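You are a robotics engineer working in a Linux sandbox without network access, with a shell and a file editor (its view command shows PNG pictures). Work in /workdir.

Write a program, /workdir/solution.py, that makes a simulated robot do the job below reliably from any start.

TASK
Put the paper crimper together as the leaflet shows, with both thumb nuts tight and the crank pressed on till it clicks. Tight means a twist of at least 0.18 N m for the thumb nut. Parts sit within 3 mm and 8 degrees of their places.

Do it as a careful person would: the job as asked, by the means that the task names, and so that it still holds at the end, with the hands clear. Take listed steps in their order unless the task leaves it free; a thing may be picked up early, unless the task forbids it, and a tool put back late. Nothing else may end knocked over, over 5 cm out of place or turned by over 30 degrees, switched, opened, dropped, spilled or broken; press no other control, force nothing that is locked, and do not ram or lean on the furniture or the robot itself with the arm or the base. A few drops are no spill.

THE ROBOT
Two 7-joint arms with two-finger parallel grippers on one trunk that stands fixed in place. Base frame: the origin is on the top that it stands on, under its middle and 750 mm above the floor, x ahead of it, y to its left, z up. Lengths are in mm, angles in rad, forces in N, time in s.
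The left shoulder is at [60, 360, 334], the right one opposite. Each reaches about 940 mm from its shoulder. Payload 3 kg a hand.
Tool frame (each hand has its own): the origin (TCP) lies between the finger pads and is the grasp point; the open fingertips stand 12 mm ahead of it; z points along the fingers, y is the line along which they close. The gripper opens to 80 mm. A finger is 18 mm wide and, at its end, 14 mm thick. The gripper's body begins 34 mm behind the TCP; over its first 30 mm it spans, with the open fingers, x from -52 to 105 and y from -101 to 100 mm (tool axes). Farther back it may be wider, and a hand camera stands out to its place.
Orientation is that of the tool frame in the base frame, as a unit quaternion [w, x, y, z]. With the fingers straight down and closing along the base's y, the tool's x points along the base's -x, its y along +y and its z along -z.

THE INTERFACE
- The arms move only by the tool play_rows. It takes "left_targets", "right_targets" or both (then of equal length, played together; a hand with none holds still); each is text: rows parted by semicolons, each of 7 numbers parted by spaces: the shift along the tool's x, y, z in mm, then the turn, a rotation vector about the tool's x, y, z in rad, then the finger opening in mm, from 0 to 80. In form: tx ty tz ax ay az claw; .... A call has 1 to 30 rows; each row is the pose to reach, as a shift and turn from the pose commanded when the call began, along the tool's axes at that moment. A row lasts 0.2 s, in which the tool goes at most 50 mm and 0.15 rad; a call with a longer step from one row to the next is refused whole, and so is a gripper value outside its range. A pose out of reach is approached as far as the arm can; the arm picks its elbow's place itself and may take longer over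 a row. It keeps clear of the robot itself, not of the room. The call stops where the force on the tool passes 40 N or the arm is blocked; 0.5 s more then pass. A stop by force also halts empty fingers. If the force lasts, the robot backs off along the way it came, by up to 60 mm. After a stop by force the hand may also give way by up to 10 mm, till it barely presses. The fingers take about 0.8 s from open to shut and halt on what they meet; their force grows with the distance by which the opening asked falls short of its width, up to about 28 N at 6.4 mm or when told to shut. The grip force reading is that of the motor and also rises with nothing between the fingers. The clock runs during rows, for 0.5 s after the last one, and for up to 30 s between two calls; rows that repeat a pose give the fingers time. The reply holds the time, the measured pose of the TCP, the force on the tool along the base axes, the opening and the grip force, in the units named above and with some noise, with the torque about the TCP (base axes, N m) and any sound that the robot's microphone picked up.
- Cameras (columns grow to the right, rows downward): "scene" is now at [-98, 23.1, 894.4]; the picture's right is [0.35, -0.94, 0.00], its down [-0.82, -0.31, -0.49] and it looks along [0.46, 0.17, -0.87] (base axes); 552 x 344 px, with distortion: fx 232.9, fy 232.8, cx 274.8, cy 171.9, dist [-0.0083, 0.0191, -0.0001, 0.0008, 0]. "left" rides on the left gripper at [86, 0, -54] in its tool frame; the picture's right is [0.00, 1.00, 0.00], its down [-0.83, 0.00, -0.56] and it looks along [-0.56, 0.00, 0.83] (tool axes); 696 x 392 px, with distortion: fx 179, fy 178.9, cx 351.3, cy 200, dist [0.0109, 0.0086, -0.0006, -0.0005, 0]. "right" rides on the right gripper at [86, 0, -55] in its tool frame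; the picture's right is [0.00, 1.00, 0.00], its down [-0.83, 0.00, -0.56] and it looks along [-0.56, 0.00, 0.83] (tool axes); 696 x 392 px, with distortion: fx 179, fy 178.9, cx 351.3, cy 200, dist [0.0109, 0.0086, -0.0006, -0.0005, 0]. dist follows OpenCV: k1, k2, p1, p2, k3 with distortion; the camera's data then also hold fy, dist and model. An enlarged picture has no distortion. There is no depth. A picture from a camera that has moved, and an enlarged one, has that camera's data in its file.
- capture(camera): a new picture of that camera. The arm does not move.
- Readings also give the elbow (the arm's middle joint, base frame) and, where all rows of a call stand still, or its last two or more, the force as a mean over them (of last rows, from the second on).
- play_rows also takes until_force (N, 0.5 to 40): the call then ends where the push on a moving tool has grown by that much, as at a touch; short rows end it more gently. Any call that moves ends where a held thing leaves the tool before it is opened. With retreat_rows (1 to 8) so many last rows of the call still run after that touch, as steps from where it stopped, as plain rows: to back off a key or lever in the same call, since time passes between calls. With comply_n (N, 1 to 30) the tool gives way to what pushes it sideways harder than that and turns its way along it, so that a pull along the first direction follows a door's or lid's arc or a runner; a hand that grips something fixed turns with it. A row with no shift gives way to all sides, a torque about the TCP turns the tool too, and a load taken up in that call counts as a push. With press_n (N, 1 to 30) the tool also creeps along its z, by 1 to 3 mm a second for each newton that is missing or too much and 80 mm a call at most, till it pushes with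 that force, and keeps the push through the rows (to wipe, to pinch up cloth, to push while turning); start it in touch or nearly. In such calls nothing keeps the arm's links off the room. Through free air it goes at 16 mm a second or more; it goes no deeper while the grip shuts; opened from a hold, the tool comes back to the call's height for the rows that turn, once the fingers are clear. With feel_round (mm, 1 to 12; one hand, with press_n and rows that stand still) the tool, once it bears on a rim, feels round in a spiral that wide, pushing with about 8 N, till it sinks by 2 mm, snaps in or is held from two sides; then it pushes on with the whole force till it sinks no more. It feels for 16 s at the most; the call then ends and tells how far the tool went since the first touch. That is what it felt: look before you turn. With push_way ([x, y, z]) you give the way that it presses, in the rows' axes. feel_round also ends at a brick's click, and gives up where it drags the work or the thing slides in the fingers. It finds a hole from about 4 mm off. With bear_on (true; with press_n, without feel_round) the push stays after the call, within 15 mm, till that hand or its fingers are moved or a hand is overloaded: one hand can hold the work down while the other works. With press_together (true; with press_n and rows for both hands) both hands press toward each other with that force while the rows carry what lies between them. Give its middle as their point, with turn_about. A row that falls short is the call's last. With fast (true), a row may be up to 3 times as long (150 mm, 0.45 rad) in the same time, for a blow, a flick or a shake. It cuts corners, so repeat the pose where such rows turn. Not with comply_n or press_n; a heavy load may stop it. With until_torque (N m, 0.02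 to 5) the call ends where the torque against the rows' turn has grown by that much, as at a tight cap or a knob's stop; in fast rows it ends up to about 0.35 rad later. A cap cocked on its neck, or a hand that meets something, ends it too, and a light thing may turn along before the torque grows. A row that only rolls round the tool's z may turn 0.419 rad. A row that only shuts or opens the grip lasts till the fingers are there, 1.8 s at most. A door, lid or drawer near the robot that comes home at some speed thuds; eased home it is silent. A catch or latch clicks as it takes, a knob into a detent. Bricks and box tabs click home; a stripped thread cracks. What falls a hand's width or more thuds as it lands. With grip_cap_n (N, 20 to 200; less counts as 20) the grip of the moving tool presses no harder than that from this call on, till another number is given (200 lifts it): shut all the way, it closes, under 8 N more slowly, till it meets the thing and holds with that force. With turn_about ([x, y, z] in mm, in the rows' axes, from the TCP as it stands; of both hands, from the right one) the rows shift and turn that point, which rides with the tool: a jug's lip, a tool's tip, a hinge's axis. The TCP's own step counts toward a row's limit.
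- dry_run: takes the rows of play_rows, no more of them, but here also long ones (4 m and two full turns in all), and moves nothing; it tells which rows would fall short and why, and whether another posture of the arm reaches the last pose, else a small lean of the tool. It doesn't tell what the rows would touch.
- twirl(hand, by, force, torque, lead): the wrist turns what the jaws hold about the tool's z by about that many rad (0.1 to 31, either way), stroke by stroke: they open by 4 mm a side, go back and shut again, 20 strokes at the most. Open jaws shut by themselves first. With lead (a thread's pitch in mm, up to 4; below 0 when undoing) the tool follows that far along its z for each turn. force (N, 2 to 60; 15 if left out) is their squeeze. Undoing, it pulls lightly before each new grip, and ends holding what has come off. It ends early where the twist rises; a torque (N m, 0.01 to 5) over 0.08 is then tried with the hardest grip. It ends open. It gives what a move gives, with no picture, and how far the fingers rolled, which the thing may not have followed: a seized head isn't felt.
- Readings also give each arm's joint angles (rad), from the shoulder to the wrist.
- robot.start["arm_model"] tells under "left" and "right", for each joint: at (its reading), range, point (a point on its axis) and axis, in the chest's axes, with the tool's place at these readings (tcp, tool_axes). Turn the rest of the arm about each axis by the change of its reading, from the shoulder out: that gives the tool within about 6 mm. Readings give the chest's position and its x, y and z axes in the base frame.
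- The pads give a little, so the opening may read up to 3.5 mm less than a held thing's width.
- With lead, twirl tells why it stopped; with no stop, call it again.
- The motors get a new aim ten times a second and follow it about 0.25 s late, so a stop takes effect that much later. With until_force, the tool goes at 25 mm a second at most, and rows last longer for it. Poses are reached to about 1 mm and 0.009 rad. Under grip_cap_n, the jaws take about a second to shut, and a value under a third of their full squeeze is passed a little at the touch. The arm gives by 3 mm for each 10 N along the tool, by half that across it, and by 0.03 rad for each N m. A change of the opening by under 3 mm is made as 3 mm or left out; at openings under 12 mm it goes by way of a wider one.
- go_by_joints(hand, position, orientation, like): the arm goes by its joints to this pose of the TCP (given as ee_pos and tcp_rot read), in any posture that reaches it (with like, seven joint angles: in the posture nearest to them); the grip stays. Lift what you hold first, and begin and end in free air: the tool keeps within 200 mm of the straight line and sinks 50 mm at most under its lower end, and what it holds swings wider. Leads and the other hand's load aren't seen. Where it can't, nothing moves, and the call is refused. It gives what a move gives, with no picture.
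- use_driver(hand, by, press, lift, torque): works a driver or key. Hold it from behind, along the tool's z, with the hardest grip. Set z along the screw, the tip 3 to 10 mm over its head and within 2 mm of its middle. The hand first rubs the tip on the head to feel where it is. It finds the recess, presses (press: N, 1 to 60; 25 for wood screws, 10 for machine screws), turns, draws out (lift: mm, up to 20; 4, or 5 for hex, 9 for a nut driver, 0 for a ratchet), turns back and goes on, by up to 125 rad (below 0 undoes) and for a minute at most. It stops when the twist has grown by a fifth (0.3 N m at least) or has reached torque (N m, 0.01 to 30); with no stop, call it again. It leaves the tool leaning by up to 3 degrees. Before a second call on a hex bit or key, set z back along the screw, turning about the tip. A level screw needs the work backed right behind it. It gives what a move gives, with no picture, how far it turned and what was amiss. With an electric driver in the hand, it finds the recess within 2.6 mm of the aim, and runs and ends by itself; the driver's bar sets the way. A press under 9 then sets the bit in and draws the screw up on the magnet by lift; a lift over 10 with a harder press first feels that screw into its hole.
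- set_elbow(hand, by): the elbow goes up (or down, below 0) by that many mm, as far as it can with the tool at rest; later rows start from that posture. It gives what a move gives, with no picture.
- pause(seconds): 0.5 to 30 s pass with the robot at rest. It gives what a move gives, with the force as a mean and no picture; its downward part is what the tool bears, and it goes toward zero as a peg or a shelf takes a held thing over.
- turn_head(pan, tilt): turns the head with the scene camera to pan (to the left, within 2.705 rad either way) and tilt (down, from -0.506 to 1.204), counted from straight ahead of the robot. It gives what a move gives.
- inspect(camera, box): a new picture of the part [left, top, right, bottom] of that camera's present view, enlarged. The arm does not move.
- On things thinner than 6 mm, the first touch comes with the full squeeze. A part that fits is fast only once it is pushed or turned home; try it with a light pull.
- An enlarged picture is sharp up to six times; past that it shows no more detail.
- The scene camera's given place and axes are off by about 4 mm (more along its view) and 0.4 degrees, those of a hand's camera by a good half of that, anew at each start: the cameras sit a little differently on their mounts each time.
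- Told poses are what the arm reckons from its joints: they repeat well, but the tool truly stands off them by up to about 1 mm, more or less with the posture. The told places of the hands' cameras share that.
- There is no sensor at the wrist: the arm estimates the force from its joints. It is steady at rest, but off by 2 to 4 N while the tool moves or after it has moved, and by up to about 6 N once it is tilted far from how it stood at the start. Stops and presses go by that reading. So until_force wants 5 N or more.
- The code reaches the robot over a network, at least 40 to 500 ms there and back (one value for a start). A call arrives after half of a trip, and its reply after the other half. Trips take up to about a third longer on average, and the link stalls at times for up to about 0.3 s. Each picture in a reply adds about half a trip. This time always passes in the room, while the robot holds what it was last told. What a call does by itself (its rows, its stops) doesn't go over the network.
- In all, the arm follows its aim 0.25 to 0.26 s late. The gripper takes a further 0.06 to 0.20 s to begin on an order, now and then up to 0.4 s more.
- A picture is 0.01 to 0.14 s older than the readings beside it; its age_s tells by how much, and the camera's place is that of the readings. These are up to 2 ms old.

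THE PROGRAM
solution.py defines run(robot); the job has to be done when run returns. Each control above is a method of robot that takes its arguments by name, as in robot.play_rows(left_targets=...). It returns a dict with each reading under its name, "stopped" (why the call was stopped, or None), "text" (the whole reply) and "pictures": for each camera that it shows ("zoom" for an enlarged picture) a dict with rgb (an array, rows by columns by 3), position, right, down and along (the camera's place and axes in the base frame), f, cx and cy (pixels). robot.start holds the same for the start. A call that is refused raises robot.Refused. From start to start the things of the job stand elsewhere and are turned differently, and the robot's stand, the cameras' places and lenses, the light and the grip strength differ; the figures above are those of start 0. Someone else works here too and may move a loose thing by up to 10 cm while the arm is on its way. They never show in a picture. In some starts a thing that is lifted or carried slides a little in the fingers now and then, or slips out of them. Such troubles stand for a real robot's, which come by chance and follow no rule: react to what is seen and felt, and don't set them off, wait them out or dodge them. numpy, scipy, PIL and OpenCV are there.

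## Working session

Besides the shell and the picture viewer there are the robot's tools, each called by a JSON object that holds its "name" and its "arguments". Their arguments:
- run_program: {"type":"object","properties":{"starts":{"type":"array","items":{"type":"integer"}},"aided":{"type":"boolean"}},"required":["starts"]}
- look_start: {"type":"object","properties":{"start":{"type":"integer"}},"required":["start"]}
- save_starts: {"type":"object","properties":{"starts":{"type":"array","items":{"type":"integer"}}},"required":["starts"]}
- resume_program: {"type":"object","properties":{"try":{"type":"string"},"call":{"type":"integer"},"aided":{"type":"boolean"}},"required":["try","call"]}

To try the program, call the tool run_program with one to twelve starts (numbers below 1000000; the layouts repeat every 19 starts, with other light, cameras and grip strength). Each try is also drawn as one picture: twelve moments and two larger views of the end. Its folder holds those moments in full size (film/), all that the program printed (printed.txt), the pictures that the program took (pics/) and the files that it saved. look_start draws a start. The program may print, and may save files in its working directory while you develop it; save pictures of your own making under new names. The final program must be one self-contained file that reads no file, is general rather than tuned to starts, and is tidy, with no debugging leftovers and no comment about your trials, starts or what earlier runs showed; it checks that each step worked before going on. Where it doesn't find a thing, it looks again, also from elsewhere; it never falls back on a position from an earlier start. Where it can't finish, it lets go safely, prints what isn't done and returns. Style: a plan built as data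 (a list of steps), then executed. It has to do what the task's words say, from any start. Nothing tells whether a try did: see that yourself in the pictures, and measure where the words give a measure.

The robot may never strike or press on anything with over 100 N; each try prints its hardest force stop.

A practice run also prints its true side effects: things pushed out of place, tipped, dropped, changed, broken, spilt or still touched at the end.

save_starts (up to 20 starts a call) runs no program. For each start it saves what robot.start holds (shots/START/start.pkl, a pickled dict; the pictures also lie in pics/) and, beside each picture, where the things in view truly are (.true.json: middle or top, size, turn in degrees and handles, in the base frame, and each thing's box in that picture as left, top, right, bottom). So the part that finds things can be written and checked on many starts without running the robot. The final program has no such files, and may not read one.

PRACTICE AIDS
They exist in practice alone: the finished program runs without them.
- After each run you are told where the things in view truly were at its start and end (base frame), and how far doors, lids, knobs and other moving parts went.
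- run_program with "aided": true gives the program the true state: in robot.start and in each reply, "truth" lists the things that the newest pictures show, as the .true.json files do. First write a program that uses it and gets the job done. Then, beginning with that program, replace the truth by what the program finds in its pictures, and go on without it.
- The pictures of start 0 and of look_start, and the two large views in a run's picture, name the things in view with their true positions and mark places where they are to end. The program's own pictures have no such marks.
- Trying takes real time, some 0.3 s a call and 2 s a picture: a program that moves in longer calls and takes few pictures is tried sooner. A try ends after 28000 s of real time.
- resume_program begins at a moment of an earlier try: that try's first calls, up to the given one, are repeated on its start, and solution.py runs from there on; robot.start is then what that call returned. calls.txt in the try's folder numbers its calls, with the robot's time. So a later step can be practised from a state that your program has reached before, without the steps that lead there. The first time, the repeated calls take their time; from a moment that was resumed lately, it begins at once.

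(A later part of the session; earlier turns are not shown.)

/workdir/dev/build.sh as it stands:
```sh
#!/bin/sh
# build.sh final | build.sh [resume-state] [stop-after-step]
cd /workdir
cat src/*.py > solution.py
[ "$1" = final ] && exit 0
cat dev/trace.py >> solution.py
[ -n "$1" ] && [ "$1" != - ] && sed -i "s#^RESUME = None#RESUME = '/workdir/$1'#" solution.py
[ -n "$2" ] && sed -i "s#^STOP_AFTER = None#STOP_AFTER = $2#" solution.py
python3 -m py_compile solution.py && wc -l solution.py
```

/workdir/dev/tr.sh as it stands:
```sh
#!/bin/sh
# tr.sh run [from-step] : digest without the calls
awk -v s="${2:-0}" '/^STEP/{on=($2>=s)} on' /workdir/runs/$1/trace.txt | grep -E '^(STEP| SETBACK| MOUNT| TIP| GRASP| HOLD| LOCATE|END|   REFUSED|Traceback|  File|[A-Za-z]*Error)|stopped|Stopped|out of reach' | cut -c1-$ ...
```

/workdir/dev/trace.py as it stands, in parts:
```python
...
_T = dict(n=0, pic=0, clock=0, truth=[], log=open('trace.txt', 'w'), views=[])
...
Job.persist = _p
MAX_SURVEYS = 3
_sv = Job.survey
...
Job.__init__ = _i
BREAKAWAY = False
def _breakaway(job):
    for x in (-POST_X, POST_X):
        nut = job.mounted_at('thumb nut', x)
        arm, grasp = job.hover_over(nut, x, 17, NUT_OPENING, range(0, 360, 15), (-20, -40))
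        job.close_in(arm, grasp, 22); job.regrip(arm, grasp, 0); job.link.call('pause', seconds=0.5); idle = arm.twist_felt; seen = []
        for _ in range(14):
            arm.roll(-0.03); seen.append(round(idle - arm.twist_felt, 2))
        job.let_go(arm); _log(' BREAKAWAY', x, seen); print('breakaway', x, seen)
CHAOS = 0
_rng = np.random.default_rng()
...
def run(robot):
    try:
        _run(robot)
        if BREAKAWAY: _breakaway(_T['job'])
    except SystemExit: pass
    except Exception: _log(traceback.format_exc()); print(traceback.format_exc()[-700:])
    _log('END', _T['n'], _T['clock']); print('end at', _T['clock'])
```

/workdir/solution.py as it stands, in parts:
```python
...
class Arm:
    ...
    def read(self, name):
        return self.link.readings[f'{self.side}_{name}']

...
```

```bash
cd /workdir && python3 - <<'EOF'
s=open('dev/trace.py').read()
a=s.index("BREAKAWAY = False"); b=s.index("CHAOS = 0")
s=s[:a]+s[b:]
s=s.replace("        if BREAKAWAY: _breakaway(_T['job'])\n","")
open('dev/trace.py','w').write(s)
EOF
sh dev/build.sh && sed -i 's/^CHAOS = 0/CHAOS = 0.4/; s/^MAX_SURVEYS = 3/MAX_SURVEYS = 12/' solution.py && grep -n "^CHAOS\|^MAX_SURV" solution.py
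```

```text
2068 solution.py
2024:MAX_SURVEYS = 12
2048:CHAOS = 0.4
```

{"name": "run_program", "arguments": {"starts": [0,1,3,4,5,6,7,8,10,30,34,24], "aided": true}}

```text
start 0: the program ran to its end; ended at 832 s after 565 calls; force stops 0; side effects: none; picture: runs/035_start0/film.png
truly, at the start (base frame, mm): crimper base middle [254.0, 84.0, 38.0], turned -89.0 degrees; drive roller middle [179.0, 261.0, 38.0], turned -5.0 degrees; spacer sleeve middle [224.0, -71.0, 26.0], turned -101.0 degrees; spacer sleeve middle [212.0, -29.0, 26.0], turned 135.0 degrees; bridge plate middle [310.0, 295.0, 22.0], turned -90.0 degrees; thumb nut middle [281.0, -192.0, 13.0], turned 120.0 degrees; thumb nut middle [332.0, -41.0, 13.0], turned 94.0 degrees; crank middle [275.0, -92.0, 15.0], turned -111.0 degrees; glue nozzle middle [480.0, -345.0, 169.0], turned to 120.0 degrees (shut 0.0, open 120.0); orange middle [647.0, -526.0, 106.0], turned -41.0 degrees; glue bottle collar middle [480.0, -345.0, 150.0], turned -128.0 degrees; orange middle [674.0, -591.0, 164.0], turned -90.0 degrees; one-petal cone middle [710.0, -370.0, 6.0], its own corners [[694.0, -359.0, 13.0], [692.0, -381.0, 11.0], [726.0, -372.0, 2.0], [727.0, -369.0, 2.0]], 84% lying open; narrow two-petal cone middle [710.0, -310.0, 7.0], its own corners [[684.0, -315.0, 15.0], [684.0, -317.0, 9.0], [709.0, -336.0, 11.0], [723.0, -296.0, 4.0]], 100% lying open; narrow three-petal cone middle [600.0, -310.0, 27.0], its own corners [[574.0, -282.0, 2.0], [588.0, -348.0, 2.0], [625.0, -338.0, 2.0], [630.0, -283.0, 1.0]], 67% lying open; wide three-petal cone middle [600.0, -410.0, 18.0], its own corners [[564.0, -376.0, 16.0], [572.0, -450.0, 9.0], [591.0, -449.0, 30.0], [625.0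, -404.0, 3.0]], 52% lying open
truly, at the end (base frame, mm): crimper base middle [254.0, 82.0, 38.0], turned -90.0 degrees; idler roller middle [254.0, 104.0, 41.0], turned -166.0 degrees; drive roller middle [253.0, 61.0, 49.0], turned 1.0 degrees; spacer sleeve middle [254.0, 19.0, 35.0], turned -56.0 degrees; bridge plate middle [254.0, 83.0, 59.0], turned -90.0 degrees; thumb nut middle [254.0, 18.0, 70.0], turned 112.0 degrees; thumb nut middle [254.0, 146.0, 70.0], turned 105.0 degrees; crank middle [257.0, 45.0, 90.0], turned -77.0 degrees; art brush middle [-60.0, -590.0, 5.0], turned -90.0 degrees
truly, parts that move: glue nozzle turns from 0 (shut) to 120 (open) degrees: 120 at the start, 120 to 120 on the way, 120 at the end
idler roller on the white pin: the idler roller is no longer in the hand
crank on the drive shaft: the crank is no longer in the hand
The paper crimper is put together.
end at 831.6

start 1: the program ran to its end; ended at 1317 s after 742 calls; force stops 0; side effects: none; picture: runs/035_start1/film.png
truly, at the start (base frame, mm): crimper base middle [311.0, 44.0, 38.0], turned -84.0 degrees; idler roller middle [265.0, 329.0, 30.0], turned 91.0 degrees; drive roller middle [269.0, 218.0, 38.0], turned -41.0 degrees; spacer sleeve middle [368.0, -73.0, 26.0], turned -91.0 degrees; spacer sleeve middle [330.0, -198.0, 26.0], turned 19.0 degrees; bridge plate middle [360.0, 245.0, 22.0], turned -90.0 degrees; thumb nut middle [248.0, -182.0, 13.0], turned 157.0 degrees; thumb nut middle [350.0, -256.0, 8.0], turned -166.0 degrees; crank middle [282.0, -246.0, 13.0], turned -113.0 degrees; glue nozzle middle [530.0, -395.0, 169.0], turned to 120.0 degrees (shut 0.0, open 120.0); glue bottle collar middle [530.0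, -395.0, 150.0], turned -128.0 degrees; glue bottle middle [530.0, -395.0, 78.0], turned -128.0 degrees; narrow three-petal cone middle [650.0, -360.0, 27.0], its own corners [[624.0, -332.0, 2.0], [638.0, -398.0, 2.0], [675.0, -388.0, 2.0], [680.0, -333.0, 1.0]], 67% lying open; flattened three-petal cone middle [650.0, -260.0, 12.0], its own corners [[642.0, -239.0, 1.0], [615.0, -288.0, 0.0], [701.0, -304.0, 5.0], [647.0, -238.0, 3.0]], 64% lying open; wide three-petal cone middle [650.0, -460.0, 18.0], its own corners [[614.0, -426.0, 16.0], [622.0, -500.0, 9.0], [641.0, -499.0, 30.0], [675.0, -454.0, 3.0]], 52% lying open; crimper leaflet middle [546.0, 21.0, 133.0], turned -96.0 degrees
truly, at the end (base frame, mm): crimper base middle [311.0, 42.0, 38.0], turned -87.0 degrees; idler roller middle [309.0, 63.0, 41.0], turned 42.0 degrees; drive roller middle [312.0, 21.0, 49.0], turned -97.0 degrees; spacer sleeve middle [314.0, -22.0, 35.0], turned -23.0 degrees; bridge plate middle [310.0, 41.0, 59.0], turned 93.0 degrees; thumb nut middle [307.0, 105.0, 70.0], turned 110.0 degrees; thumb nut middle [314.0, -22.0, 70.0], turned -97.0 degrees; crank middle [316.0, 4.0, 90.0], turned -75.0 degrees
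truly, parts that move: glue nozzle turns from 0 (shut) to 120 (open) degrees: 120 at the start, 120 to 120 on the way, 120 at the end
drive roller on the pink pin: the drive roller is no longer in the hand
drive roller on the pink pin: the drive roller is not where it was seen
bridge over the posts and shafts: the bridge is no longer in the hand
bridge over the posts and shafts: the bridge could not be approached
first thumb nut on its post: the thumb nut is no longer in the hand
crank on the drive shaft: the crank is no longer in the hand
The paper crimper is put together.
end at 1317.3

start 3: the program ran to its end; ended at 837 s after 555 calls; force stops 0; side effects: none; picture: runs/035_start3/film.png
truly, at the start (base frame, mm): crimper base middle [345.0, 36.0, 38.0], turned -78.0 degrees; idler roller middle [263.0, 320.0, 30.0], turned -156.0 degrees; drive roller middle [220.0, 226.0, 38.0], turned 73.0 degrees; spacer sleeve middle [221.0, -230.0, 26.0], turned -132.0 degrees; spacer sleeve middle [352.0, -78.0, 26.0], turned 5.0 degrees; bridge plate middle [360.0, 245.0, 22.0], turned -90.0 degrees; thumb nut middle [402.0, -222.0, 13.0], turned 50.0 degrees; thumb nut middle [236.0, -99.0, 13.0], turned 10.0 degrees; crank middle [364.0, -132.0, 15.0], turned 94.0 degrees; glue nozzle middle [530.0, -395.0, 169.0], turned to 120.0 degrees (shut 0.0, open 120.0); glue bottle collar middle [530.0, -395.0, 150.0], turned -128.0 degrees; crimper leaflet middle [542.0, 74.0, 133.0], turned -87.0 degrees; glue bottle middle [530.0, -395.0, 78.0], turned -128.0 degrees; flattened three-petal cone middle [650.0, -260.0, 12.0], its own corners [[642.0, -239.0, 1.0], [615.0, -288.0, 0.0], [701.0, -304.0, 5.0], [647.0, -239.0, 3.0]], 64% lying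 open; glue dish middle [610.0, 395.0, 18.0], turned -90.0 degrees; narrow three-petal cone middle [650.0, -360.0, 27.0], its own corners [[624.0, -332.0, 2.0], [638.0, -398.0, 2.0], [675.0, -388.0, 2.0], [680.0, -333.0, 1.0]], 67% lying open
truly, at the end (base frame, mm): crimper base middle [343.0, 38.0, 38.0], turned -81.0 degrees; idler roller middle [339.0, 59.0, 41.0], turned 154.0 degrees; drive roller middle [347.0, 17.0, 49.0], turned 138.0 degrees; bridge plate middle [343.0, 38.0, 59.0], turned -81.0 degrees; thumb nut middle [332.0, 101.0, 70.0], turned 26.0 degrees; thumb nut middle [353.0, -25.0, 70.0], turned 9.0 degrees; crank middle [353.0, 2.0, 90.0], turned -68.0 degrees
truly, parts that move: glue nozzle turns from 0 (shut) to 120 (open) degrees: 120 at the start, 120 to 120 on the way, 120 at the end
first sleeve on its post: the sleeve is no longer in the hand
The paper crimper is put together.
end at 836.5

start 4: the program ran to its end; ended at 979 s after 680 calls; force stops 0; side effects: none; picture: runs/035_start4/film.png
truly, at the start (base frame, mm): crimper base middle [304.0, 32.0, 38.0], turned -92.0 degrees; idler roller middle [230.0, 265.0, 30.0], turned 146.0 degrees; drive roller middle [251.0, 166.0, 38.0], turned -84.0 degrees; spacer sleeve middle [336.0, -244.0, 26.0], turned 3.0 degrees; spacer sleeve middle [355.0, -99.0, 26.0], turned -11.0 degrees; bridge plate middle [360.0, 245.0, 22.0], turned -90.0 degrees; thumb nut middle [216.0, -157.0, 13.0], turned 156.0 degrees; thumb nut middle [276.0, -250.0, 13.0], turned -19.0 degrees; crank middle [406.0, -224.0, 12.0], turned 45.0 degrees; glue nozzle middle [530.0, -395.0, 169.0], turned to 120.0 degrees (shut 0.0, open 120.0); glue bottle collar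 middle [530.0, -395.0, 150.0], turned -128.0 degrees; crimper leaflet middle [539.0, 44.0, 133.0], turned -93.0 degrees; glue bottle middle [530.0, -395.0, 78.0], turned -128.0 degrees; narrow three-petal cone middle [650.0, -360.0, 27.0], its own corners [[624.0, -332.0, 2.0], [638.0, -398.0, 2.0], [675.0, -388.0, 2.0], [680.0, -333.0, 1.0]], 67% lying open; flattened three-petal cone middle [650.0, -260.0, 12.0], its own corners [[642.0, -239.0, 1.0], [615.0, -288.0, 0.0], [701.0, -304.0, 5.0], [647.0, -239.0, 3.0]], 64% lying open; wide three-petal cone middle [650.0, -460.0, 18.0], its own corners [[614.0, -426.0, 16.0], [622.0, -500.0, 9.0], [641.0, -500.0, 30.0], [675.0, -454.0, 3.0]], 52% lying open
truly, at the end (base frame, mm): crimper base middle [305.0, 34.0, 38.0], turned -93.0 degrees; idler roller middle [307.0, 55.0, 41.0], turned 159.0 degrees; drive roller middle [303.0, 13.0, 49.0], turned -157.0 degrees; spacer sleeve middle [301.0, -30.0, 35.0], turned -116.0 degrees; bridge plate middle [305.0, 34.0, 59.0], turned -94.0 degrees; thumb nut middle [301.0, -30.0, 70.0], turned 123.0 degrees; thumb nut middle [309.0, 98.0, 70.0], turned 19.0 degrees; crank middle [306.0, -4.0, 90.0], turned -81.0 degrees
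truly, parts that move: glue nozzle turns from 0 (shut) to 120 (open) degrees: 120 at the start, 120 to 120 on the way, 120 at the end; sixty second key slides from 0 (shut) to 2 (open) mm: -0 at the start, -0 to -0 on the way, -0 at the end; thirty second key slides from 0 (shut) to 2 (open) mm: -0 at the start, -0 to -0 on the way, -0 at the end
idler roller on the white pin: the idler roller is no longer in the hand
second sleeve on its post: the sleeve is no longer in the hand
first thumb nut on its post: the thumb nut is no longer in the hand
The paper crimper is put together.
end at 979.4

start 5: the program ran to its end; ended at 1399 s after 742 calls; force stops 0; side effects: none; picture: runs/035_start5/film.png
truly, at the start (base frame, mm): crimper base middle [265.0, -10.0, 38.0], turned -90.0 degrees; idler roller middle [180.0, 236.0, 30.0], turned 5.0 degrees; drive roller middle [236.0, 173.0, 38.0], turned 2.0 degrees; spacer sleeve middle [218.0, -219.0, 26.0], turned 167.0 degrees; spacer sleeve middle [327.0, -136.0, 26.0], turned -105.0 degrees; bridge plate middle [302.0, 185.0, 22.0], turned -89.0 degrees; thumb nut middle [271.0, -236.0, 13.0], turned 161.0 degrees; thumb nut middle [180.0, -301.0, 13.0], turned 112.0 degrees; crank middle [164.0, -128.0, 11.0], turned 47.0 degrees; glue nozzle middle [480.0, -445.0, 169.0], turned to 120.0 degrees (shut 0.0, open 120.0); glue bottle collar middle [480.0, -445.0, 150.0], turned -128.0 degrees; glue bottle middle [480.0, -445.0, 78.0], turned -128.0 degrees; crimper leaflet middle [497.0, 6.0, 133.0], turned -93.0 degrees; narrow three-petal cone middle [600.0, -410.0, 27.0], its own corners [[574.0, -382.0, 2.0], [588.0, -448.0, 2.0], [625.0, -438.0, 2.0], [630.0, -383.0, 1.0]],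 67% lying open; orange middle [647.0, -626.0, 106.0], turned -41.0 degrees; wide three-petal cone middle [600.0, -510.0, 18.0], its own corners [[564.0, -476.0, 16.0], [572.0, -550.0, 9.0], [591.0, -549.0, 30.0], [625.0, -504.0, 3.0]], 52% lying open
truly, at the end (base frame, mm): crimper base middle [265.0, -9.0, 38.0], turned -91.0 degrees; idler roller middle [265.0, 12.0, 41.0], turned -14.0 degrees; drive roller middle [264.0, -30.0, 49.0], turned -78.0 degrees; spacer sleeve middle [264.0, -72.0, 35.0], turned -175.0 degrees; spacer sleeve middle [266.0, 55.0, 35.0], turned -166.0 degrees; bridge plate middle [264.0, -8.0, 59.0], turned -91.0 degrees; thumb nut middle [264.0, -73.0, 70.0], turned 124.0 degrees; thumb nut middle [266.0, 55.0, 70.0], turned 45.0 degrees; crank middle [44.0, -116.0, 9.0], turned 59.0 degrees; art brush middle [-60.0, -690.0, 5.0], turned -90.0 degrees
truly, parts that move: glue nozzle turns from 0 (shut) to 120 (open) degrees: 120 at the start, 120 to 120 on the way, 120 at the end; glue gun trigger slides from 0 (shut) to 12 (open) mm: -0 at the start, -0 to -0 on the way, -0 at the end
idler roller on the white pin: the idler roller is no longer in the hand
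first sleeve on its post: the sleeve is no longer in the hand
first thumb nut on its post: the thumb nut is no longer in the hand
crank on the drive shaft: the crank is no longer in the hand
crank on the drive shaft: the crank is not where it was seen
crank on the drive shaft: no crank is to be seen
crank on the drive shaft: no crank is to be seen
crank on the drive shaft: no crank is to be seen
crank on the drive shaft: no crank is to be seen
crank on the drive shaft: no crank is to be seen
crank on the drive shaft: no crank is to be seen
Not done: crank on the drive shaft; crank pressed till it clicks; crank turned as in the leaflet; hands clear
end at 1398.5

start 6: the program ran to its end; ended at 108 s after 77 calls; force stops 0; side effects: none; picture: runs/035_start6/film.png
truly, at the start (base frame, mm): crimper base middle [264.0, 91.0, 38.0], turned -84.0 degrees; idler roller middle [237.0, 371.0, 30.0], turned -48.0 degrees; drive roller middle [239.0, 275.0, 38.0], turned -22.0 degrees; spacer sleeve middle [255.0, -30.0, 26.0], turned -95.0 degrees; spacer sleeve middle [315.0, -32.0, 26.0], turned -72.0 degrees; bridge plate middle [310.0, 295.0, 22.0], turned -90.0 degrees; thumb nut middle [274.0, -81.0, 13.0], turned -54.0 degrees; thumb nut middle [329.0, -165.0, 13.0], turned 23.0 degrees; crank middle [259.0, -168.0, 15.0], turned 42.0 degrees; crimper leaflet middle [489.0, 166.0, 133.0], turned -90.0 degrees; glue nozzle middle [480.0, -345.0, 169.0], turned to 120.0 degrees (shut 0.0, open 120.0); glue bottle collar middle [480.0, -345.0, 150.0], turned -128.0 degrees; flattened three-petal cone middle [600.0, -210.0, 12.0], its own corners [[592.0, -189.0, 1.0], [565.0, -238.0, 0.0], [651.0, -254.0, 5.0], [597.0, -188.0, 3.0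]], 64% lying open; wide two-petal cone middle [710.0, -230.0, 11.0], its own corners [[680.0, -223.0, 23.0], [700.0, -257.0, 1.0], [711.0, -264.0, 15.0], [728.0, -215.0, 4.0]], 48% lying open; narrow three-petal cone middle [600.0, -310.0, 27.0], its own corners [[574.0, -282.0, 2.0], [588.0, -348.0, 2.0], [625.0, -338.0, 2.0], [630.0, -283.0, 1.0]], 67% lying open; glue bottle middle [480.0, -345.0, 78.0], turned -128.0 degrees
truly, at the end (base frame, mm): crimper base middle [264.0, 91.0, 38.0], turned -84.0 degrees; idler roller middle [236.0, 371.0, 30.0], turned -49.0 degrees; drive roller middle [239.0, 275.0, 38.0], turned -22.0 degrees; spacer sleeve middle [255.0, -30.0, 26.0], turned -95.0 degrees; spacer sleeve middle [315.0, -32.0, 26.0], turned -72.0 degrees; bridge plate middle [310.0, 295.0, 22.0], turned -90.0 degrees; thumb nut middle [274.0, -81.0, 13.0], turned -54.0 degrees; thumb nut middle [329.0, -165.0, 13.0], turned 23.0 degrees; crank middle [259.0, -168.0, 15.0], turned 42.0 degrees; roller board middle [265.0, 295.0, 11.0], turned -90.0 degrees; paper calyx middle [238.0, 501.0, 17.0], its own corners [[217.0, 522.0, 0.0], [212.0, 487.0, 0.0], [244.0, 472.0, 0.0], [252.0, 528.0, 0.0]], 100% lying open; large paper leaf middle [257.0, 585.0, 3.0], its own corners [[234.0, 592.0, 9.0], [244.0, 552.0, 3.0], [279.0, 576.0, 8.0], [265.0, 627.0, 1.0]], 100% lying open; medium paper leaf middle [205.0, 600.0, 2.0], its own corners [[197.0, 637.0, 1.0], [185.0, 591.0, 8.0], [217.0, 572.0, 3.0], [225.0, 607.0, 8.0]], 100% lying open; small paper leaf middle [308.0, 595.0, 2.0], its own corners [[299.0, 626.0, 1.0], [292.0, 586.0, 7.0], [316.0, 564.0, 0.0], [325.0, 602.0, 7.0]], 100% lying open; paper square middle [420.0, 560.0, 1.0], its own corners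 [[367.0, 606.0, 0.0], [374.0, 507.0, 1.0], [473.0, 514.0, 0.0], [466.0, 613.0, 1.0]], 100% lying open; crimper leaflet middle [489.0, 166.0, 133.0], turned -90.0 degrees
truly, parts that move: glue nozzle turns from 0 (shut) to 120 (open) degrees: 120 at the start, 120 to 120 on the way, 120 at the end
idler roller on the white pin: the idler roller is no longer in the hand
idler roller on the white pin: the right arm cannot be parked
idler roller on the white pin: the right arm cannot be parked
idler roller on the white pin: the right arm cannot be parked
idler roller on the white pin: the right arm cannot be parked
idler roller on the white pin: the right arm cannot be parked
idler roller on the white pin: the right arm cannot be parked
idler roller on the white pin: the right arm cannot be parked
hands clear: the right arm cannot be parked
Not done: idler roller on the white pin; drive roller on the pink pin; first sleeve on its post; second sleeve on its post; bridge over the posts and shafts; first thumb nut on its post; first thumb nut tight; second thumb nut on its post; second thumb nut tight; crank on the drive shaft; crank pressed till it clicks; crank turned as in the leaflet; hands clear
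end at 108.3

start 7: the program ran to its end; ended at 1210 s after 715 calls; force stops 0; side effects: none; picture: runs/035_start7/film.png
truly, at the start (base frame, mm): crimper base middle [304.0, 35.0, 38.0], turned -91.0 degrees; idler roller middle [241.0, 324.0, 30.0], turned -54.0 degrees; drive roller middle [300.0, 205.0, 38.0], turned -18.0 degrees; spacer sleeve middle [230.0, -248.0, 26.0], turned 65.0 degrees; spacer sleeve middle [239.0, -187.0, 26.0], turned 26.0 degrees; bridge plate middle [360.0, 245.0, 22.0], turned -90.0 degrees; thumb nut middle [385.0, -124.0, 13.0], turned 171.0 degrees; thumb nut middle [277.0, -131.0, 13.0], turned 4.0 degrees; crank middle [383.0, -235.0, 14.0], turned -46.0 degrees; glue nozzle middle [530.0, -395.0, 169.0], turned to 120.0 degrees (shut 0.0, open 120.0); glue bottle collar middle [530.0, -395.0, 150.0], turned -128.0 degrees; glue bottle middle [530.0, -395.0, 78.0], turned -128.0 degrees; crimper leaflet middle [542.0, 88.0, 133.0], turned -94.0 degrees; narrow three-petal cone middle [650.0, -360.0, 27.0], its own corners [[624.0, -332.0, 2.0], [638.0, -398.0, 2.0], [675.0, -388.0, 2.0], [680.0, -333.0, 1.0]], 67% lying open; wide three-petal cone middle [650.0, -460.0, 18.0], its own corners [[614.0, -426.0, 16.0], [622.0, -500.0, 9.0], [641.0, -500.0, 30.0], [675.0, -454.0, 3.0]], 52% lying open; orange middle [696.0, -576.0, 106.0], turned -41.0 degrees
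truly, at the end (base frame, mm): crimper base middle [304.0, 34.0, 38.0], turned -92.0 degrees; idler roller middle [305.0, 55.0, 41.0], turned -17.0 degrees; drive roller middle [303.0, 13.0, 49.0], turned 176.0 degrees; bridge plate middle [304.0, 35.0, 59.0], turned -92.0 degrees; thumb nut middle [302.0, -30.0, 70.0], turned 106.0 degrees; thumb nut middle [307.0, 98.0, 70.0], turned 48.0 degrees; crank middle [306.0, -4.0, 90.0], turned -79.0 degrees
truly, parts that move: glue nozzle turns from 0 (shut) to 120 (open) degrees: 120 at the start, 120 to 120 on the way, 120 at the end
drive roller on the pink pin: the drive roller is no longer in the hand
drive roller on the pink pin: the drive roller is no longer in the hand
first sleeve on its post: the sleeve is no longer in the hand
second sleeve on its post: no grasp reaches the sleeve
crank on the drive shaft: the crank is no longer in the hand
The paper crimper is put together.
end at 1209.6

start 8: the program ran to its end; ended at 895 s after 583 calls; force stops 0; side effects: none; picture: runs/035_start8/film.png
truly, at the start (base frame, mm): crimper base middle [314.0, -6.0, 38.0], turned -85.0 degrees; idler roller middle [206.0, 295.0, 28.0], turned 94.0 degrees; drive roller middle [305.0, 140.0, 38.0], turned -172.0 degrees; spacer sleeve middle [271.0, -146.0, 26.0], turned -31.0 degrees; spacer sleeve middle [371.0, -266.0, 26.0], turned -105.0 degrees; bridge plate middle [360.0, 195.0, 22.0], turned -90.0 degrees; thumb nut middle [279.0, -302.0, 11.0], turned 8.0 degrees; thumb nut middle [347.0, -123.0, 13.0], turned -101.0 degrees; crank middle [321.0, -202.0, 15.0], turned -35.0 degrees; glue nozzle middle [530.0, -445.0, 169.0], turned to 120.0 degrees (shut 0.0, open 120.0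); glue bottle collar middle [530.0, -445.0, 150.0], turned -128.0 degrees; crimper leaflet middle [534.0, 17.0, 133.0], turned -91.0 degrees; glue bottle middle [530.0, -445.0, 78.0], turned -128.0 degrees; fittings board middle [308.0, -205.0, 12.0], turned -87.0 degrees; thirty second key middle [257.0, -659.0, 99.0], slid to -0.0 (shut 0.0, open 2.0); narrow three-petal cone middle [650.0, -410.0, 27.0], its own corners [[624.0, -382.0, 2.0], [638.0, -448.0, 2.0], [675.0, -438.0, 2.0], [680.0, -383.0, 1.0]], 67% lying open
truly, at the end (base frame, mm): crimper base middle [313.0, -5.0, 38.0], turned -87.0 degrees; idler roller middle [312.0, 16.0, 41.0], turned 43.0 degrees; drive roller middle [314.0, -26.0, 49.0], turned -47.0 degrees; bridge plate middle [313.0, -5.0, 59.0], turned -87.0 degrees; thumb nut middle [316.0, -69.0, 70.0], turned 6.0 degrees; thumb nut middle [310.0, 59.0, 70.0], turned -127.0 degrees; crank middle [319.0, -42.0, 90.0], turned -74.0 degrees
truly, parts that move: glue nozzle turns from 0 (shut) to 120 (open) degrees: 120 at the start, 120 to 120 on the way, 120 at the end; thirty second key slides from 0 (shut) to 2 (open) mm: -0 at the start, -0 to -0 on the way, -0 at the end; sixty second key slides from 0 (shut) to 2 (open) mm: -0 at the start, -0 to -0 on the way, -0 at the end
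drive roller on the pink pin: the drive roller is no longer in the hand
first thumb nut on its post: the thumb nut is no longer in the hand
crank on the drive shaft: the crank is no longer in the hand
The paper crimper is put together.
end at 895.4

start 10: the program ran to its end; ended at 865 s after 553 calls; force stops 0; side effects: none; picture: runs/035_start10/film.png
truly, at the start (base frame, mm): crimper base middle [269.0, 99.0, 38.0], turned -88.0 degrees; idler roller middle [230.0, 324.0, 30.0], turned -44.0 degrees; drive roller middle [172.0, 248.0, 38.0], turned -171.0 degrees; spacer sleeve middle [264.0, -81.0, 26.0], turned 134.0 degrees; spacer sleeve middle [363.0, -149.0, 26.0], turned -129.0 degrees; bridge plate middle [307.0, 317.0, 22.0], turned -87.0 degrees; thumb nut middle [262.0, -180.0, 13.0], turned -73.0 degrees; thumb nut middle [168.0, -195.0, 13.0], turned 57.0 degrees; crank middle [255.0, -132.0, 15.0], turned 12.0 degrees; glue nozzle middle [480.0, -345.0, 169.0], turned to 120.0 degrees (shut 0.0, open 120.0); glue bottle collar middle [480.0, -345.0, 150.0], turned -128.0 degrees; crimper leaflet middle [493.0, 98.0, 133.0], turned -92.0 degrees; glue bottle middle [480.0, -345.0, 78.0], turned -128.0 degrees; narrow three-petal cone middle [600.0, -310.0, 27.0], its own corners [[574.0, -282.0, 2.0], [588.0, -348.0, 2.0], [625.0, -338.0, 2.0], [630.0, -283.0, 1.0]], 67% lying open; flattened three-petal cone middle [600.0, -210.0, 12.0], its own corners [[592.0, -189.0, 1.0], [565.0, -238.0, 0.0], [651.0, -254.0, 5.0], [597.0, -189.0, 3.0]], 64% lying open; wide two-petal cone middle [710.0, -230.0, 11.0], its own corners [[680.0, -223.0, 23.0], [700.0, -257.0, 1.0], [711.0, -264.0, 15.0], [728.0, -215.0, 4.0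]], 48% lying open
truly, at the end (base frame, mm): crimper base middle [269.0, 98.0, 38.0], turned -87.0 degrees; idler roller middle [268.0, 118.0, 41.0], turned -62.0 degrees; drive roller middle [270.0, 77.0, 49.0], turned 132.0 degrees; spacer sleeve middle [272.0, 34.0, 36.0], turned 147.0 degrees; bridge plate middle [269.0, 98.0, 59.0], turned -87.0 degrees; thumb nut middle [266.0, 162.0, 70.0], turned -68.0 degrees; thumb nut middle [281.0, 60.0, 70.0], turned 86.0 degrees; crank middle [255.0, -132.0, 15.0], turned 12.0 degrees; art brush middle [-60.0, -590.0, 5.0], turned -90.0 degrees
truly, parts that move: glue nozzle turns from 0 (shut) to 120 (open) degrees: 120 at the start, 120 to 120 on the way, 120 at the end
drive roller on the pink pin: the drive roller is no longer in the hand
second sleeve on its post: the sleeve is no longer in the hand
second thumb nut on its post: the thumb nut is no longer in the hand
second thumb nut on its post: the thumb nut is not where it was seen
second thumb nut on its post: the thumb nut is not where it was seen
second thumb nut on its post: the thumb nut is not where it was seen
second thumb nut on its post: the thumb nut is not where it was seen
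second thumb nut on its post: the thumb nut is not where it was seen
second thumb nut on its post: the thumb nut is not where it was seen
second thumb nut on its post: the thumb nut is not where it was seen
Not done: second thumb nut on its post; second thumb nut tight; crank on the drive shaft; crank pressed till it clicks; crank turned as in the leaflet; hands clear
end at 865.4

start 30: the program ran to its end; ended at 972 s after 583 calls; force stops 0; side effects: none; picture: runs/035_start30/film.png
truly, at the start (base frame, mm): crimper base middle [267.0, 104.0, 38.0], turned -93.0 degrees; idler roller middle [248.0, 319.0, 30.0], turned 95.0 degrees; drive roller middle [213.0, 247.0, 38.0], turned -90.0 degrees; spacer sleeve middle [301.0, -68.0, 26.0], turned 68.0 degrees; spacer sleeve middle [288.0, -238.0, 8.0], turned 0.0 degrees; bridge plate middle [310.0, 295.0, 22.0], turned -90.0 degrees; thumb nut middle [345.0, -203.0, 13.0], turned 75.0 degrees; thumb nut middle [232.0, -89.0, 13.0], turned 31.0 degrees; crank middle [349.0, -32.0, 13.0], turned -90.0 degrees; glue nozzle middle [480.0, -345.0, 169.0], turned to 120.0 degrees (shut 0.0, open 120.0); glue bottle collar middle [480.0, -345.0, 150.0], turned -128.0 degrees; crimper leaflet middle [497.0, 150.0, 133.0], turned -93.0 degrees; flattened three-petal cone middle [600.0, -210.0, 12.0], its own corners [[592.0, -189.0, 1.0], [565.0, -238.0, 0.0], [651.0, -254.0, 5.0], [597.0, -188.0, 3.0]], 64% lying open; glue bottle middle [480.0, -345.0, 78.0], turned -128.0 degrees; narrow three-petal cone middle [600.0, -310.0, 27.0], its own corners [[574.0, -282.0, 2.0], [588.0, -348.0, 2.0], [625.0, -338.0, 2.0], [630.0, -283.0, 1.0]], 67% lying open; wide two-petal cone middle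 [710.0, -230.0, 11.0], its own corners [[680.0, -223.0, 23.0], [700.0, -257.0, 1.0], [711.0, -264.0, 15.0], [728.0, -215.0, 4.0]], 48% lying open
truly, at the end (base frame, mm): crimper base middle [266.0, 105.0, 38.0], turned -93.0 degrees; idler roller middle [267.0, 126.0, 41.0], turned 36.0 degrees; drive roller middle [265.0, 84.0, 49.0], turned -157.0 degrees; bridge plate middle [267.0, 104.0, 59.0], turned -93.0 degrees; thumb nut middle [269.0, 169.0, 70.0], turned 155.0 degrees; thumb nut middle [377.0, 56.0, 7.0], turned 37.0 degrees; crank middle [349.0, -32.0, 13.0], turned -90.0 degrees; art brush middle [-60.0, -590.0, 5.0], turned -90.0 degrees
truly, parts that move: glue nozzle turns from 0 (shut) to 120 (open) degrees: 120 at the start, 120 to 120 on the way, 120 at the end
idler roller on the white pin: the idler roller is no longer in the hand
first sleeve on its post: the sleeve is no longer in the hand
bridge over the posts and shafts: the bridge is no longer in the hand
second thumb nut on its post: the thumb nut is no longer in the hand
second thumb nut on its post: no grasp reaches the thumb nut
second thumb nut on its post: no grasp reaches the thumb nut
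second thumb nut on its post: no grasp reaches the thumb nut
second thumb nut on its post: no grasp reaches the thumb nut
second thumb nut on its post: no grasp reaches the thumb nut
second thumb nut on its post: no grasp reaches the thumb nut
second thumb nut on its post: no grasp reaches the thumb nut
Not done: second thumb nut on its post; second thumb nut tight; crank on the drive shaft; crank pressed till it clicks; crank turned as in the leaflet; hands clear
end at 972.0

start 34: the program ran to its end; ended at 1111 s after 705 calls; force stops 0; side effects: none; picture: runs/035_start34/film.png
truly, at the start (base frame, mm): crimper base middle [302.0, 38.0, 38.0], turned -88.0 degrees; idler roller middle [256.0, 345.0, 28.0], turned 21.0 degrees; drive roller middle [219.0, 219.0, 38.0], turned -135.0 degrees; spacer sleeve middle [222.0, -245.0, 26.0], turned -170.0 degrees; spacer sleeve middle [195.0, -141.0, 8.0], turned -85.0 degrees; bridge plate middle [360.0, 245.0, 22.0], turned -90.0 degrees; thumb nut middle [413.0, -222.0, 13.0], turned 44.0 degrees; thumb nut middle [339.0, -170.0, 13.0], turned -4.0 degrees; crank middle [318.0, -247.0, 13.0], turned 87.0 degrees; glue nozzle middle [530.0, -395.0, 169.0], turned to 120.0 degrees (shut 0.0, open 120.0); glue bottle collar middle [530.0, -395.0, 150.0], turned -128.0 degrees; crimper leaflet middle [540.0, 125.0, 133.0], turned -92.0 degrees; glue bottle middle [530.0, -395.0, 78.0], turned -128.0 degrees; narrow three-petal cone middle [650.0, -360.0, 27.0], its own corners [[624.0, -332.0, 2.0], [638.0, -398.0, 2.0], [675.0, -388.0, 2.0], [680.0, -333.0, 1.0]], 67% lying open; flattened three-petal cone middle [650.0, -260.0, 12.0], its own corners [[642.0, -239.0, 1.0], [615.0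, -288.0, 0.0], [701.0, -304.0, 5.0], [647.0, -239.0, 3.0]], 64% lying open; wide three-petal cone middle [650.0, -460.0, 18.0], its own corners [[614.0, -426.0, 16.0], [622.0, -500.0, 9.0], [641.0, -500.0, 30.0], [675.0, -454.0, 3.0]], 52% lying open
truly, at the end (base frame, mm): crimper base middle [301.0, 37.0, 38.0], turned -88.0 degrees; idler roller middle [300.0, 58.0, 41.0], turned -60.0 degrees; drive roller middle [302.0, 16.0, 49.0], turned -102.0 degrees; bridge plate middle [302.0, 38.0, 59.0], turned -88.0 degrees; thumb nut middle [299.0, 101.0, 70.0], turned -161.0 degrees; thumb nut middle [303.0, -27.0, 70.0], turned -51.0 degrees; crank middle [306.0, 0.0, 90.0], turned -76.0 degrees
truly, parts that move: glue nozzle turns from 0 (shut) to 120 (open) degrees: 120 at the start, 120 to 120 on the way, 120 at the end; sixty second key slides from 0 (shut) to 2 (open) mm: -0 at the start, -0 to -0 on the way, -0 at the end; thirty second key slides from 0 (shut) to 2 (open) mm: -0 at the start, -0 to -0 on the way, -0 at the end
idler roller on the white pin: the idler roller is no longer in the hand
drive roller on the pink pin: the drive roller is no longer in the hand
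first sleeve on its post: the sleeve is no longer in the hand
first thumb nut on its post: the thumb nut is no longer in the hand
The paper crimper is put together.
end at 1111.2

start 24: the program ran to its end; ended at 1001 s after 690 calls; force stops 0; side effects: none; picture: runs/035_start24/film.png
truly, at the start (base frame, mm): crimper base middle [265.0, -10.0, 38.0], turned -90.0 degrees; idler roller middle [180.0, 236.0, 30.0], turned 5.0 degrees; drive roller middle [236.0, 173.0, 38.0], turned 2.0 degrees; spacer sleeve middle [218.0, -219.0, 26.0], turned 167.0 degrees; spacer sleeve middle [327.0, -136.0, 26.0], turned -105.0 degrees; bridge plate middle [302.0, 185.0, 22.0], turned -89.0 degrees; thumb nut middle [271.0, -236.0, 13.0], turned 161.0 degrees; thumb nut middle [179.0, -301.0, 13.0], turned 112.0 degrees; crank middle [164.0, -128.0, 11.0], turned 47.0 degrees; glue nozzle middle [480.0, -445.0, 169.0], turned to 120.0 degrees (shut 0.0, open 120.0); glue bottle collar middle [480.0, -445.0, 150.0], turned -128.0 degrees; crimper leaflet middle [497.0, 6.0, 133.0], turned -93.0 degrees; glue bottle middle [480.0, -445.0, 78.0], turned -128.0 degrees; narrow three-petal cone middle [600.0, -410.0, 27.0], its own corners [[574.0, -382.0, 2.0], [588.0, -448.0, 2.0], [625.0, -438.0, 2.0], [630.0, -383.0, 1.0]], 67% lying open; flattened three-petal cone middle [600.0, -310.0, 12.0], its own corners [[592.0, -289.0, 1.0], [565.0, -338.0, 0.0], [651.0, -354.0, 5.0], [597.0, -289.0, 3.0]], 64% lying open; wide three-petal cone middle [600.0, -510.0, 18.0], its own corners [[564.0, -476.0, 16.0], [572.0, -550.0, 9.0], [591.0, -550.0, 30.0], [625.0, -504.0, 3.0]], 52% lying open
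truly, at the end (base frame, mm): crimper base middle [265.0, -10.0, 38.0], turned -90.0 degrees; idler roller middle [265.0, 12.0, 41.0], turned -13.0 degrees; drive roller middle [265.0, -30.0, 49.0], turned 0.0 degrees; spacer sleeve middle [265.0, -73.0, 36.0], turned -140.0 degrees; spacer sleeve middle [265.0, 54.0, 35.0], turned 176.0 degrees; bridge plate middle [265.0, -9.0, 59.0], turned -90.0 degrees; thumb nut middle [266.0, -59.0, 73.0], turned 175.0 degrees; thumb nut middle [265.0, 54.0, 70.0], turned 30.0 degrees; crank middle [164.0, -128.0, 11.0], turned 47.0 degrees; art brush middle [-60.0, -690.0, 5.0], turned -90.0 degrees
truly, parts that move: glue nozzle turns from 0 (shut) to 120 (open) degrees: 120 at the start, 120 to 120 on the way, 120 at the end; glue gun trigger slides from 0 (shut) to 12 (open) mm: -0 at the start, -0 to -0 on the way, -0 at the end
idler roller on the white pin: the idler roller is no longer in the hand
second sleeve on its post: the sleeve is no longer in the hand
bridge over the posts and shafts: the bridge is no longer in the hand
first thumb nut on its post: the thumb nut is no longer in the hand
second thumb nut on its post: the thumb nut is not on the base
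second thumb nut on its post: no thumb nut is to be seen
second thumb nut on its post: no thumb nut is to be seen
second thumb nut on its post: no thumb nut is to be seen
second thumb nut on its post: no thumb nut is to be seen
second thumb nut on its post: no thumb nut is to be seen
second thumb nut on its post: no thumb nut is to be seen
second thumb nut on its post: no thumb nut is to be seen
Not done: second thumb nut on its post; second thumb nut tight; crank on the drive shaft; crank pressed till it clicks; crank turned as in the leaflet; hands clear
end at 1000.7
```

```bash
cd /workdir; grep -n -A24 "GRASP idler" runs/035_start6/trace.txt | tail -32 | cut -c1-330
```

```text
48-   41 t75 play right_t=7 rows ..-21 -37.05 88.47 0.02 -0.01 -0.67 70 -> r [235.9, 367.8, 129.7] F [-0.9, -1.7, 1.2] Tz -0.13 w 70.1 
49-   42 t76 play right_t=1 rows ..0 0 0.64 -0 -0 0 70 -> r [236.0, 367.9, 129.9] F [-0.9, -1.7, 1.3] Tz -0.12 w 70.1 
50-   43 t78 play right_t=2 rows ..0 55 -15 0 0 0 70 -> r [263.3, 320.2, 143.9] F [0.0, -0.6, 0.1] Tz -0.02 w 70.1 
51-   45 t79 play right_t=2 rows ..0 -55 15 0 0 0 70 -> r [235.6, 367.9, 129.2] F [-0.7, -2.5, 0.0] Tz 0.04 w 70.1 
52- LOCATE o004_idler_roller True [236.63 370.84   6.47] lean 0.0 yaw 2.8 moved [1.13 3.68 0.63] sup 0.80 mid [236.6 370.8  30.6] TRUE [237.0, 371.0, 30.0] yaw -48.0 tilt 0  0.4s
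53- LOCATE o005_bridge True [309.76 294.88  19.19] lean 0.0 yaw 89.8 moved [1.78 2.26 1.33] sup 0.69 mid [309.8 294.9  23.2] TRUE [310.0, 295.0, 22.0] yaw -90.0 tilt 0  0.5s
54- LOCATE o006_drive_roller True [238.52 274.65   6.89] lean 0.0 yaw 3.8 moved [0.59 1.55 1.08] sup 0.76 mid [238.5 274.6  38.5] TRUE [239.0, 275.0, 38.0] yaw -22.0 tilt 0  0.4s
55: GRASP idler roller ('right', 'grip', [0], 'w', 46, 'cant', 0, 'cost 1.0', 'direct', True, '[236.63 370.84  40.47]', '[-0. -0. -1.]') 0.2s
56-   47 t82 play right_t=2 rows ..0 0 0 0 0 0 53 -> r [235.6, 368.0, 129.2] F [0.1, -2.4, -0.6] Tz -0.04 w 53.1 
57-   refused go_by_joints {'hand': 'right', 'like': [1.14, 0.89, 0.28, 1.26, -0.25, 1.03, -2.18], 'position': [236.63, 370.84, 134.83]} go_by_joints was refused: it found no way there; nothing moved
58-   48 t84 play right_t=1 rows ..2.31 -2.26 -6.18 -0 -0 0.03 53 -> r [236.2, 370.4, 135.6] F [0.1, -2.9, -1.3] Tz -0.04 w 53.1 
59-   49 t85 play right_t=1 rows ..0 -0 0.64 -0 0 0 53 -> r [236.1, 370.5, 135.5] F [0.1, -2.9, -1.3] Tz -0.05 w 53.1 
60- STILL True  idler roller [-0.01 -0.15 -0.03] across 0.1 sup 0.85
61-   51 dry_run 
62-   52 t86 play right_t=1 rows ..0 -0 40 -0 0 0 53 -> r [236.7, 370.9, 95.1] F [-1.3, -1.8, 0.0] Tz 0.02 w 53.1 
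63-   53 t90 play right_t=13 rows ..0 -0 55 -0 0 0 53 until_f=10 -> r [237.1, 370.4, 39.6] F [-0.4, -1.5, 1.4] Tz -0.02 w 53.1 
64-   54 t92 play right_t=2 rows ..0 0 0 0 0 0 0 -> r [236.5, 371.0, 39.7] F [-1.1, -1.5, 0.4] Tz -0.05 w 45.8 
65-   55 t93 play right_t=3 rows ..-0 0 -20 0 0 0 0 -> r [236.3, 371.2, 59.7] F [-1.1, -0.3, -2.3] Tz -0.13 w 45.8 
66-   56 t94 play right_t=3 rows ..-0 0 -73.53 0 -0 0 0 -> r [236.4, 370.6, 132.4] F [0.3, -1.4, -1.3] Tz -0.06 w 45.8 
67-   57 dry_run ['right hand would fall short: row 1 (row 1: the arm would meet the other arm; short by 0.0 mm and 0.314 rad; no clear posture reaches the last pose from here; it does with the tool turned by [0.209, 0.']
68- CHAOS drop idler roller pitch 25  [236.47 370.55  99.17] lean 0.0 yaw 105.6
69-   58 t96 play right_t=2 rows ..0 0 0 0 0 0 80 -> r [236.1, 370.9, 133.2] F [0.5, -0.4, -1.0] Tz -0.09 w 79.7 
70-   59 t98 play right_t=2 rows ..0 0 0 0 0 0 0 -> r [236.1, 370.9, 133.2] F [0.6, -0.5, -0.9] Tz -0.09 w 0.0 
71- SETBACK the idler roller is no longer in the hand
72-   refused go_by_joints {'hand': 'right', 'like': [0.96, 0.86, 0.57, 1.17, -0.45, 1.23, -2.12], 'position': [250.0, 370.83, 219.36]} go_by_joints was refused: it found no way there; nothing moved
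73-   60 t100 play right_t=3 rows ..11.75 6.38 -86.9 -0 0 -0 0 -> r [246.2, 371.8, 185.4] F [-1.1, -1.4, -0.8] Tz 0.03 w 0.0 ['right hand out of reach, approached as far as the arm can: row 2 (row 2: the arm would meet the other arm; short by 11.0 mm and 0.0 rad)']
74- SETBACK the right arm cannot be parked
75-   refused go_by_joints {'hand': 'right', 'like': [0.97, 0.84, 0.57, 1.13, -0.44, 1.28, -2.13], 'position': [250.0, 372.27, 245.28]} go_by_joints was refused: it found no way there; nothing moved
76-   61 t101 play right_t=2 rows ..3.68 1.43 -60.52 0 0 0 0 -> r [245.9, 371.8, 185.0] F [-1.2, -1.4, -0.7] Tz 0.04 w 0.0 ['right hand out of reach, approached as far as the arm can: row 1 (row 1: the arm would meet the other arm; short by 32.0 mm and 0.0 rad)']
77- SETBACK the right arm cannot be parked
78-   refused go_by_joints {'hand': 'right', 'like': [0.97, 0.85, 0.57, 1.13, -0.44, 1.28, -2.13], 'position': [250.0, 372.04, 243.9]} go_by_joints was refused: it found no way there; nothing moved
79-   62 t102 play right_t=2 rows ..3.8 1.9 -59.53 0 0 0 0 -> r [245.9, 371.8, 185.1] F [-1.2, -1.4, -0.8] Tz 0.03 w 0.0 ['right hand out of reach, approached as far as the arm can: row 1 (row 1: the arm would meet the other arm; short by 31.0 mm and 0.0 rad)']
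```

```bash
cd /workdir && sh dev/tr.sh 035_start24 10 300 | head -60
```

```text
STEP 10 second thumb nut on its post call 452 t 652.6
 GRASP thumb nut ('left', 'grip', [9], 'w', 27, 'cant', 0, 'cost 2.6', 'direct', True, '[ 270.75 -204.45   28.15]', '[ 0.26  0.01 -0.97]') 2.6s
 LOCATE o054_thumb_nut True [ 275.41 -212.28   18.71] lean 89.5 yaw -93.0 moved [  2.09 -17.25  -0.27] sup 0.64 mid [ 275.8 -205.2   18.8] TRUE [275.0, -205.0, 19.0] yaw 178.0 tilt 90  0.3s
 GRASP thumb nut ('left', 'grip', [12], 'w', 27, 'cant', 0, 'cost 3.0', 'direct', True, '[ 276.09 -199.11   25.32]', '[-0.03 -0.49 -0.87]') 1.2s
 LOCATE o055_base True [265.23  -7.43  -0.11] lean 0.0 yaw -89.9 moved [ 0.96  3.16 -0.11] sup 0.68 mid [265.2  -7.4  37.7] TRUE [265.0, -10.0, 38.0] yaw -90.0 tilt 0  0.1s
 HOLD o056_held shift [-2.68 -0.07  6.84] turn [-0.02 -4.58  0.86] sup 0.51 [262.78 -67.76  98.58] lean 4.8 yaw 105.0 mid [262.9 -68.3 105.6] TRUE [261.0, -64.0, 108.0] yaw 176.0 tilt 0
 TIP [-0.35  0.41]
   484 t714 play left_ta=2 rows ..0 0 0 0 0 0 0 press_n=9 push_wa=[0.83, 0.02, 0.56] feel_ro=2.5 -> l [270.3, -76.3, 82.1] F [-1.1, -2.7, 0.4] Tz 0.02 w 24.8 ['the left tool went since the first touch: [2.1, 8.2, -5.8]', 'stopped in row 2 (left hand): it sank and bears again, or is held from two sid
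 LOCATE o057_base True [265.28  -8.21  -0.21] lean 0.0 yaw -89.9 moved [ 0.05 -0.77 -0.21] sup 0.70 mid [265.3  -8.2  37.6] TRUE [265.0, -10.0, 38.0] yaw -90.0 tilt 0  0.1s
 LOCATE o058_thumb_nut False [265.42 -73.21  70.49] lean 0.0 yaw 105.1 moved [0. 0. 0.] sup 0.16 mid [265.4 -73.2  77.5] TRUE [266.0, -59.0, 73.0] yaw 175.0 tilt 29 onbase [65.  -0.  70.7] lean 0.0 yaw -165.0 0.4s
 SETBACK the thumb nut is not on the base
 SETBACK no thumb nut is to be seen
 SETBACK no thumb nut is to be seen
 SETBACK no thumb nut is to be seen
 SETBACK no thumb nut is to be seen
 SETBACK no thumb nut is to be seen
 SETBACK no thumb nut is to be seen
 SETBACK no thumb nut is to be seen
END 690 1000.7
```

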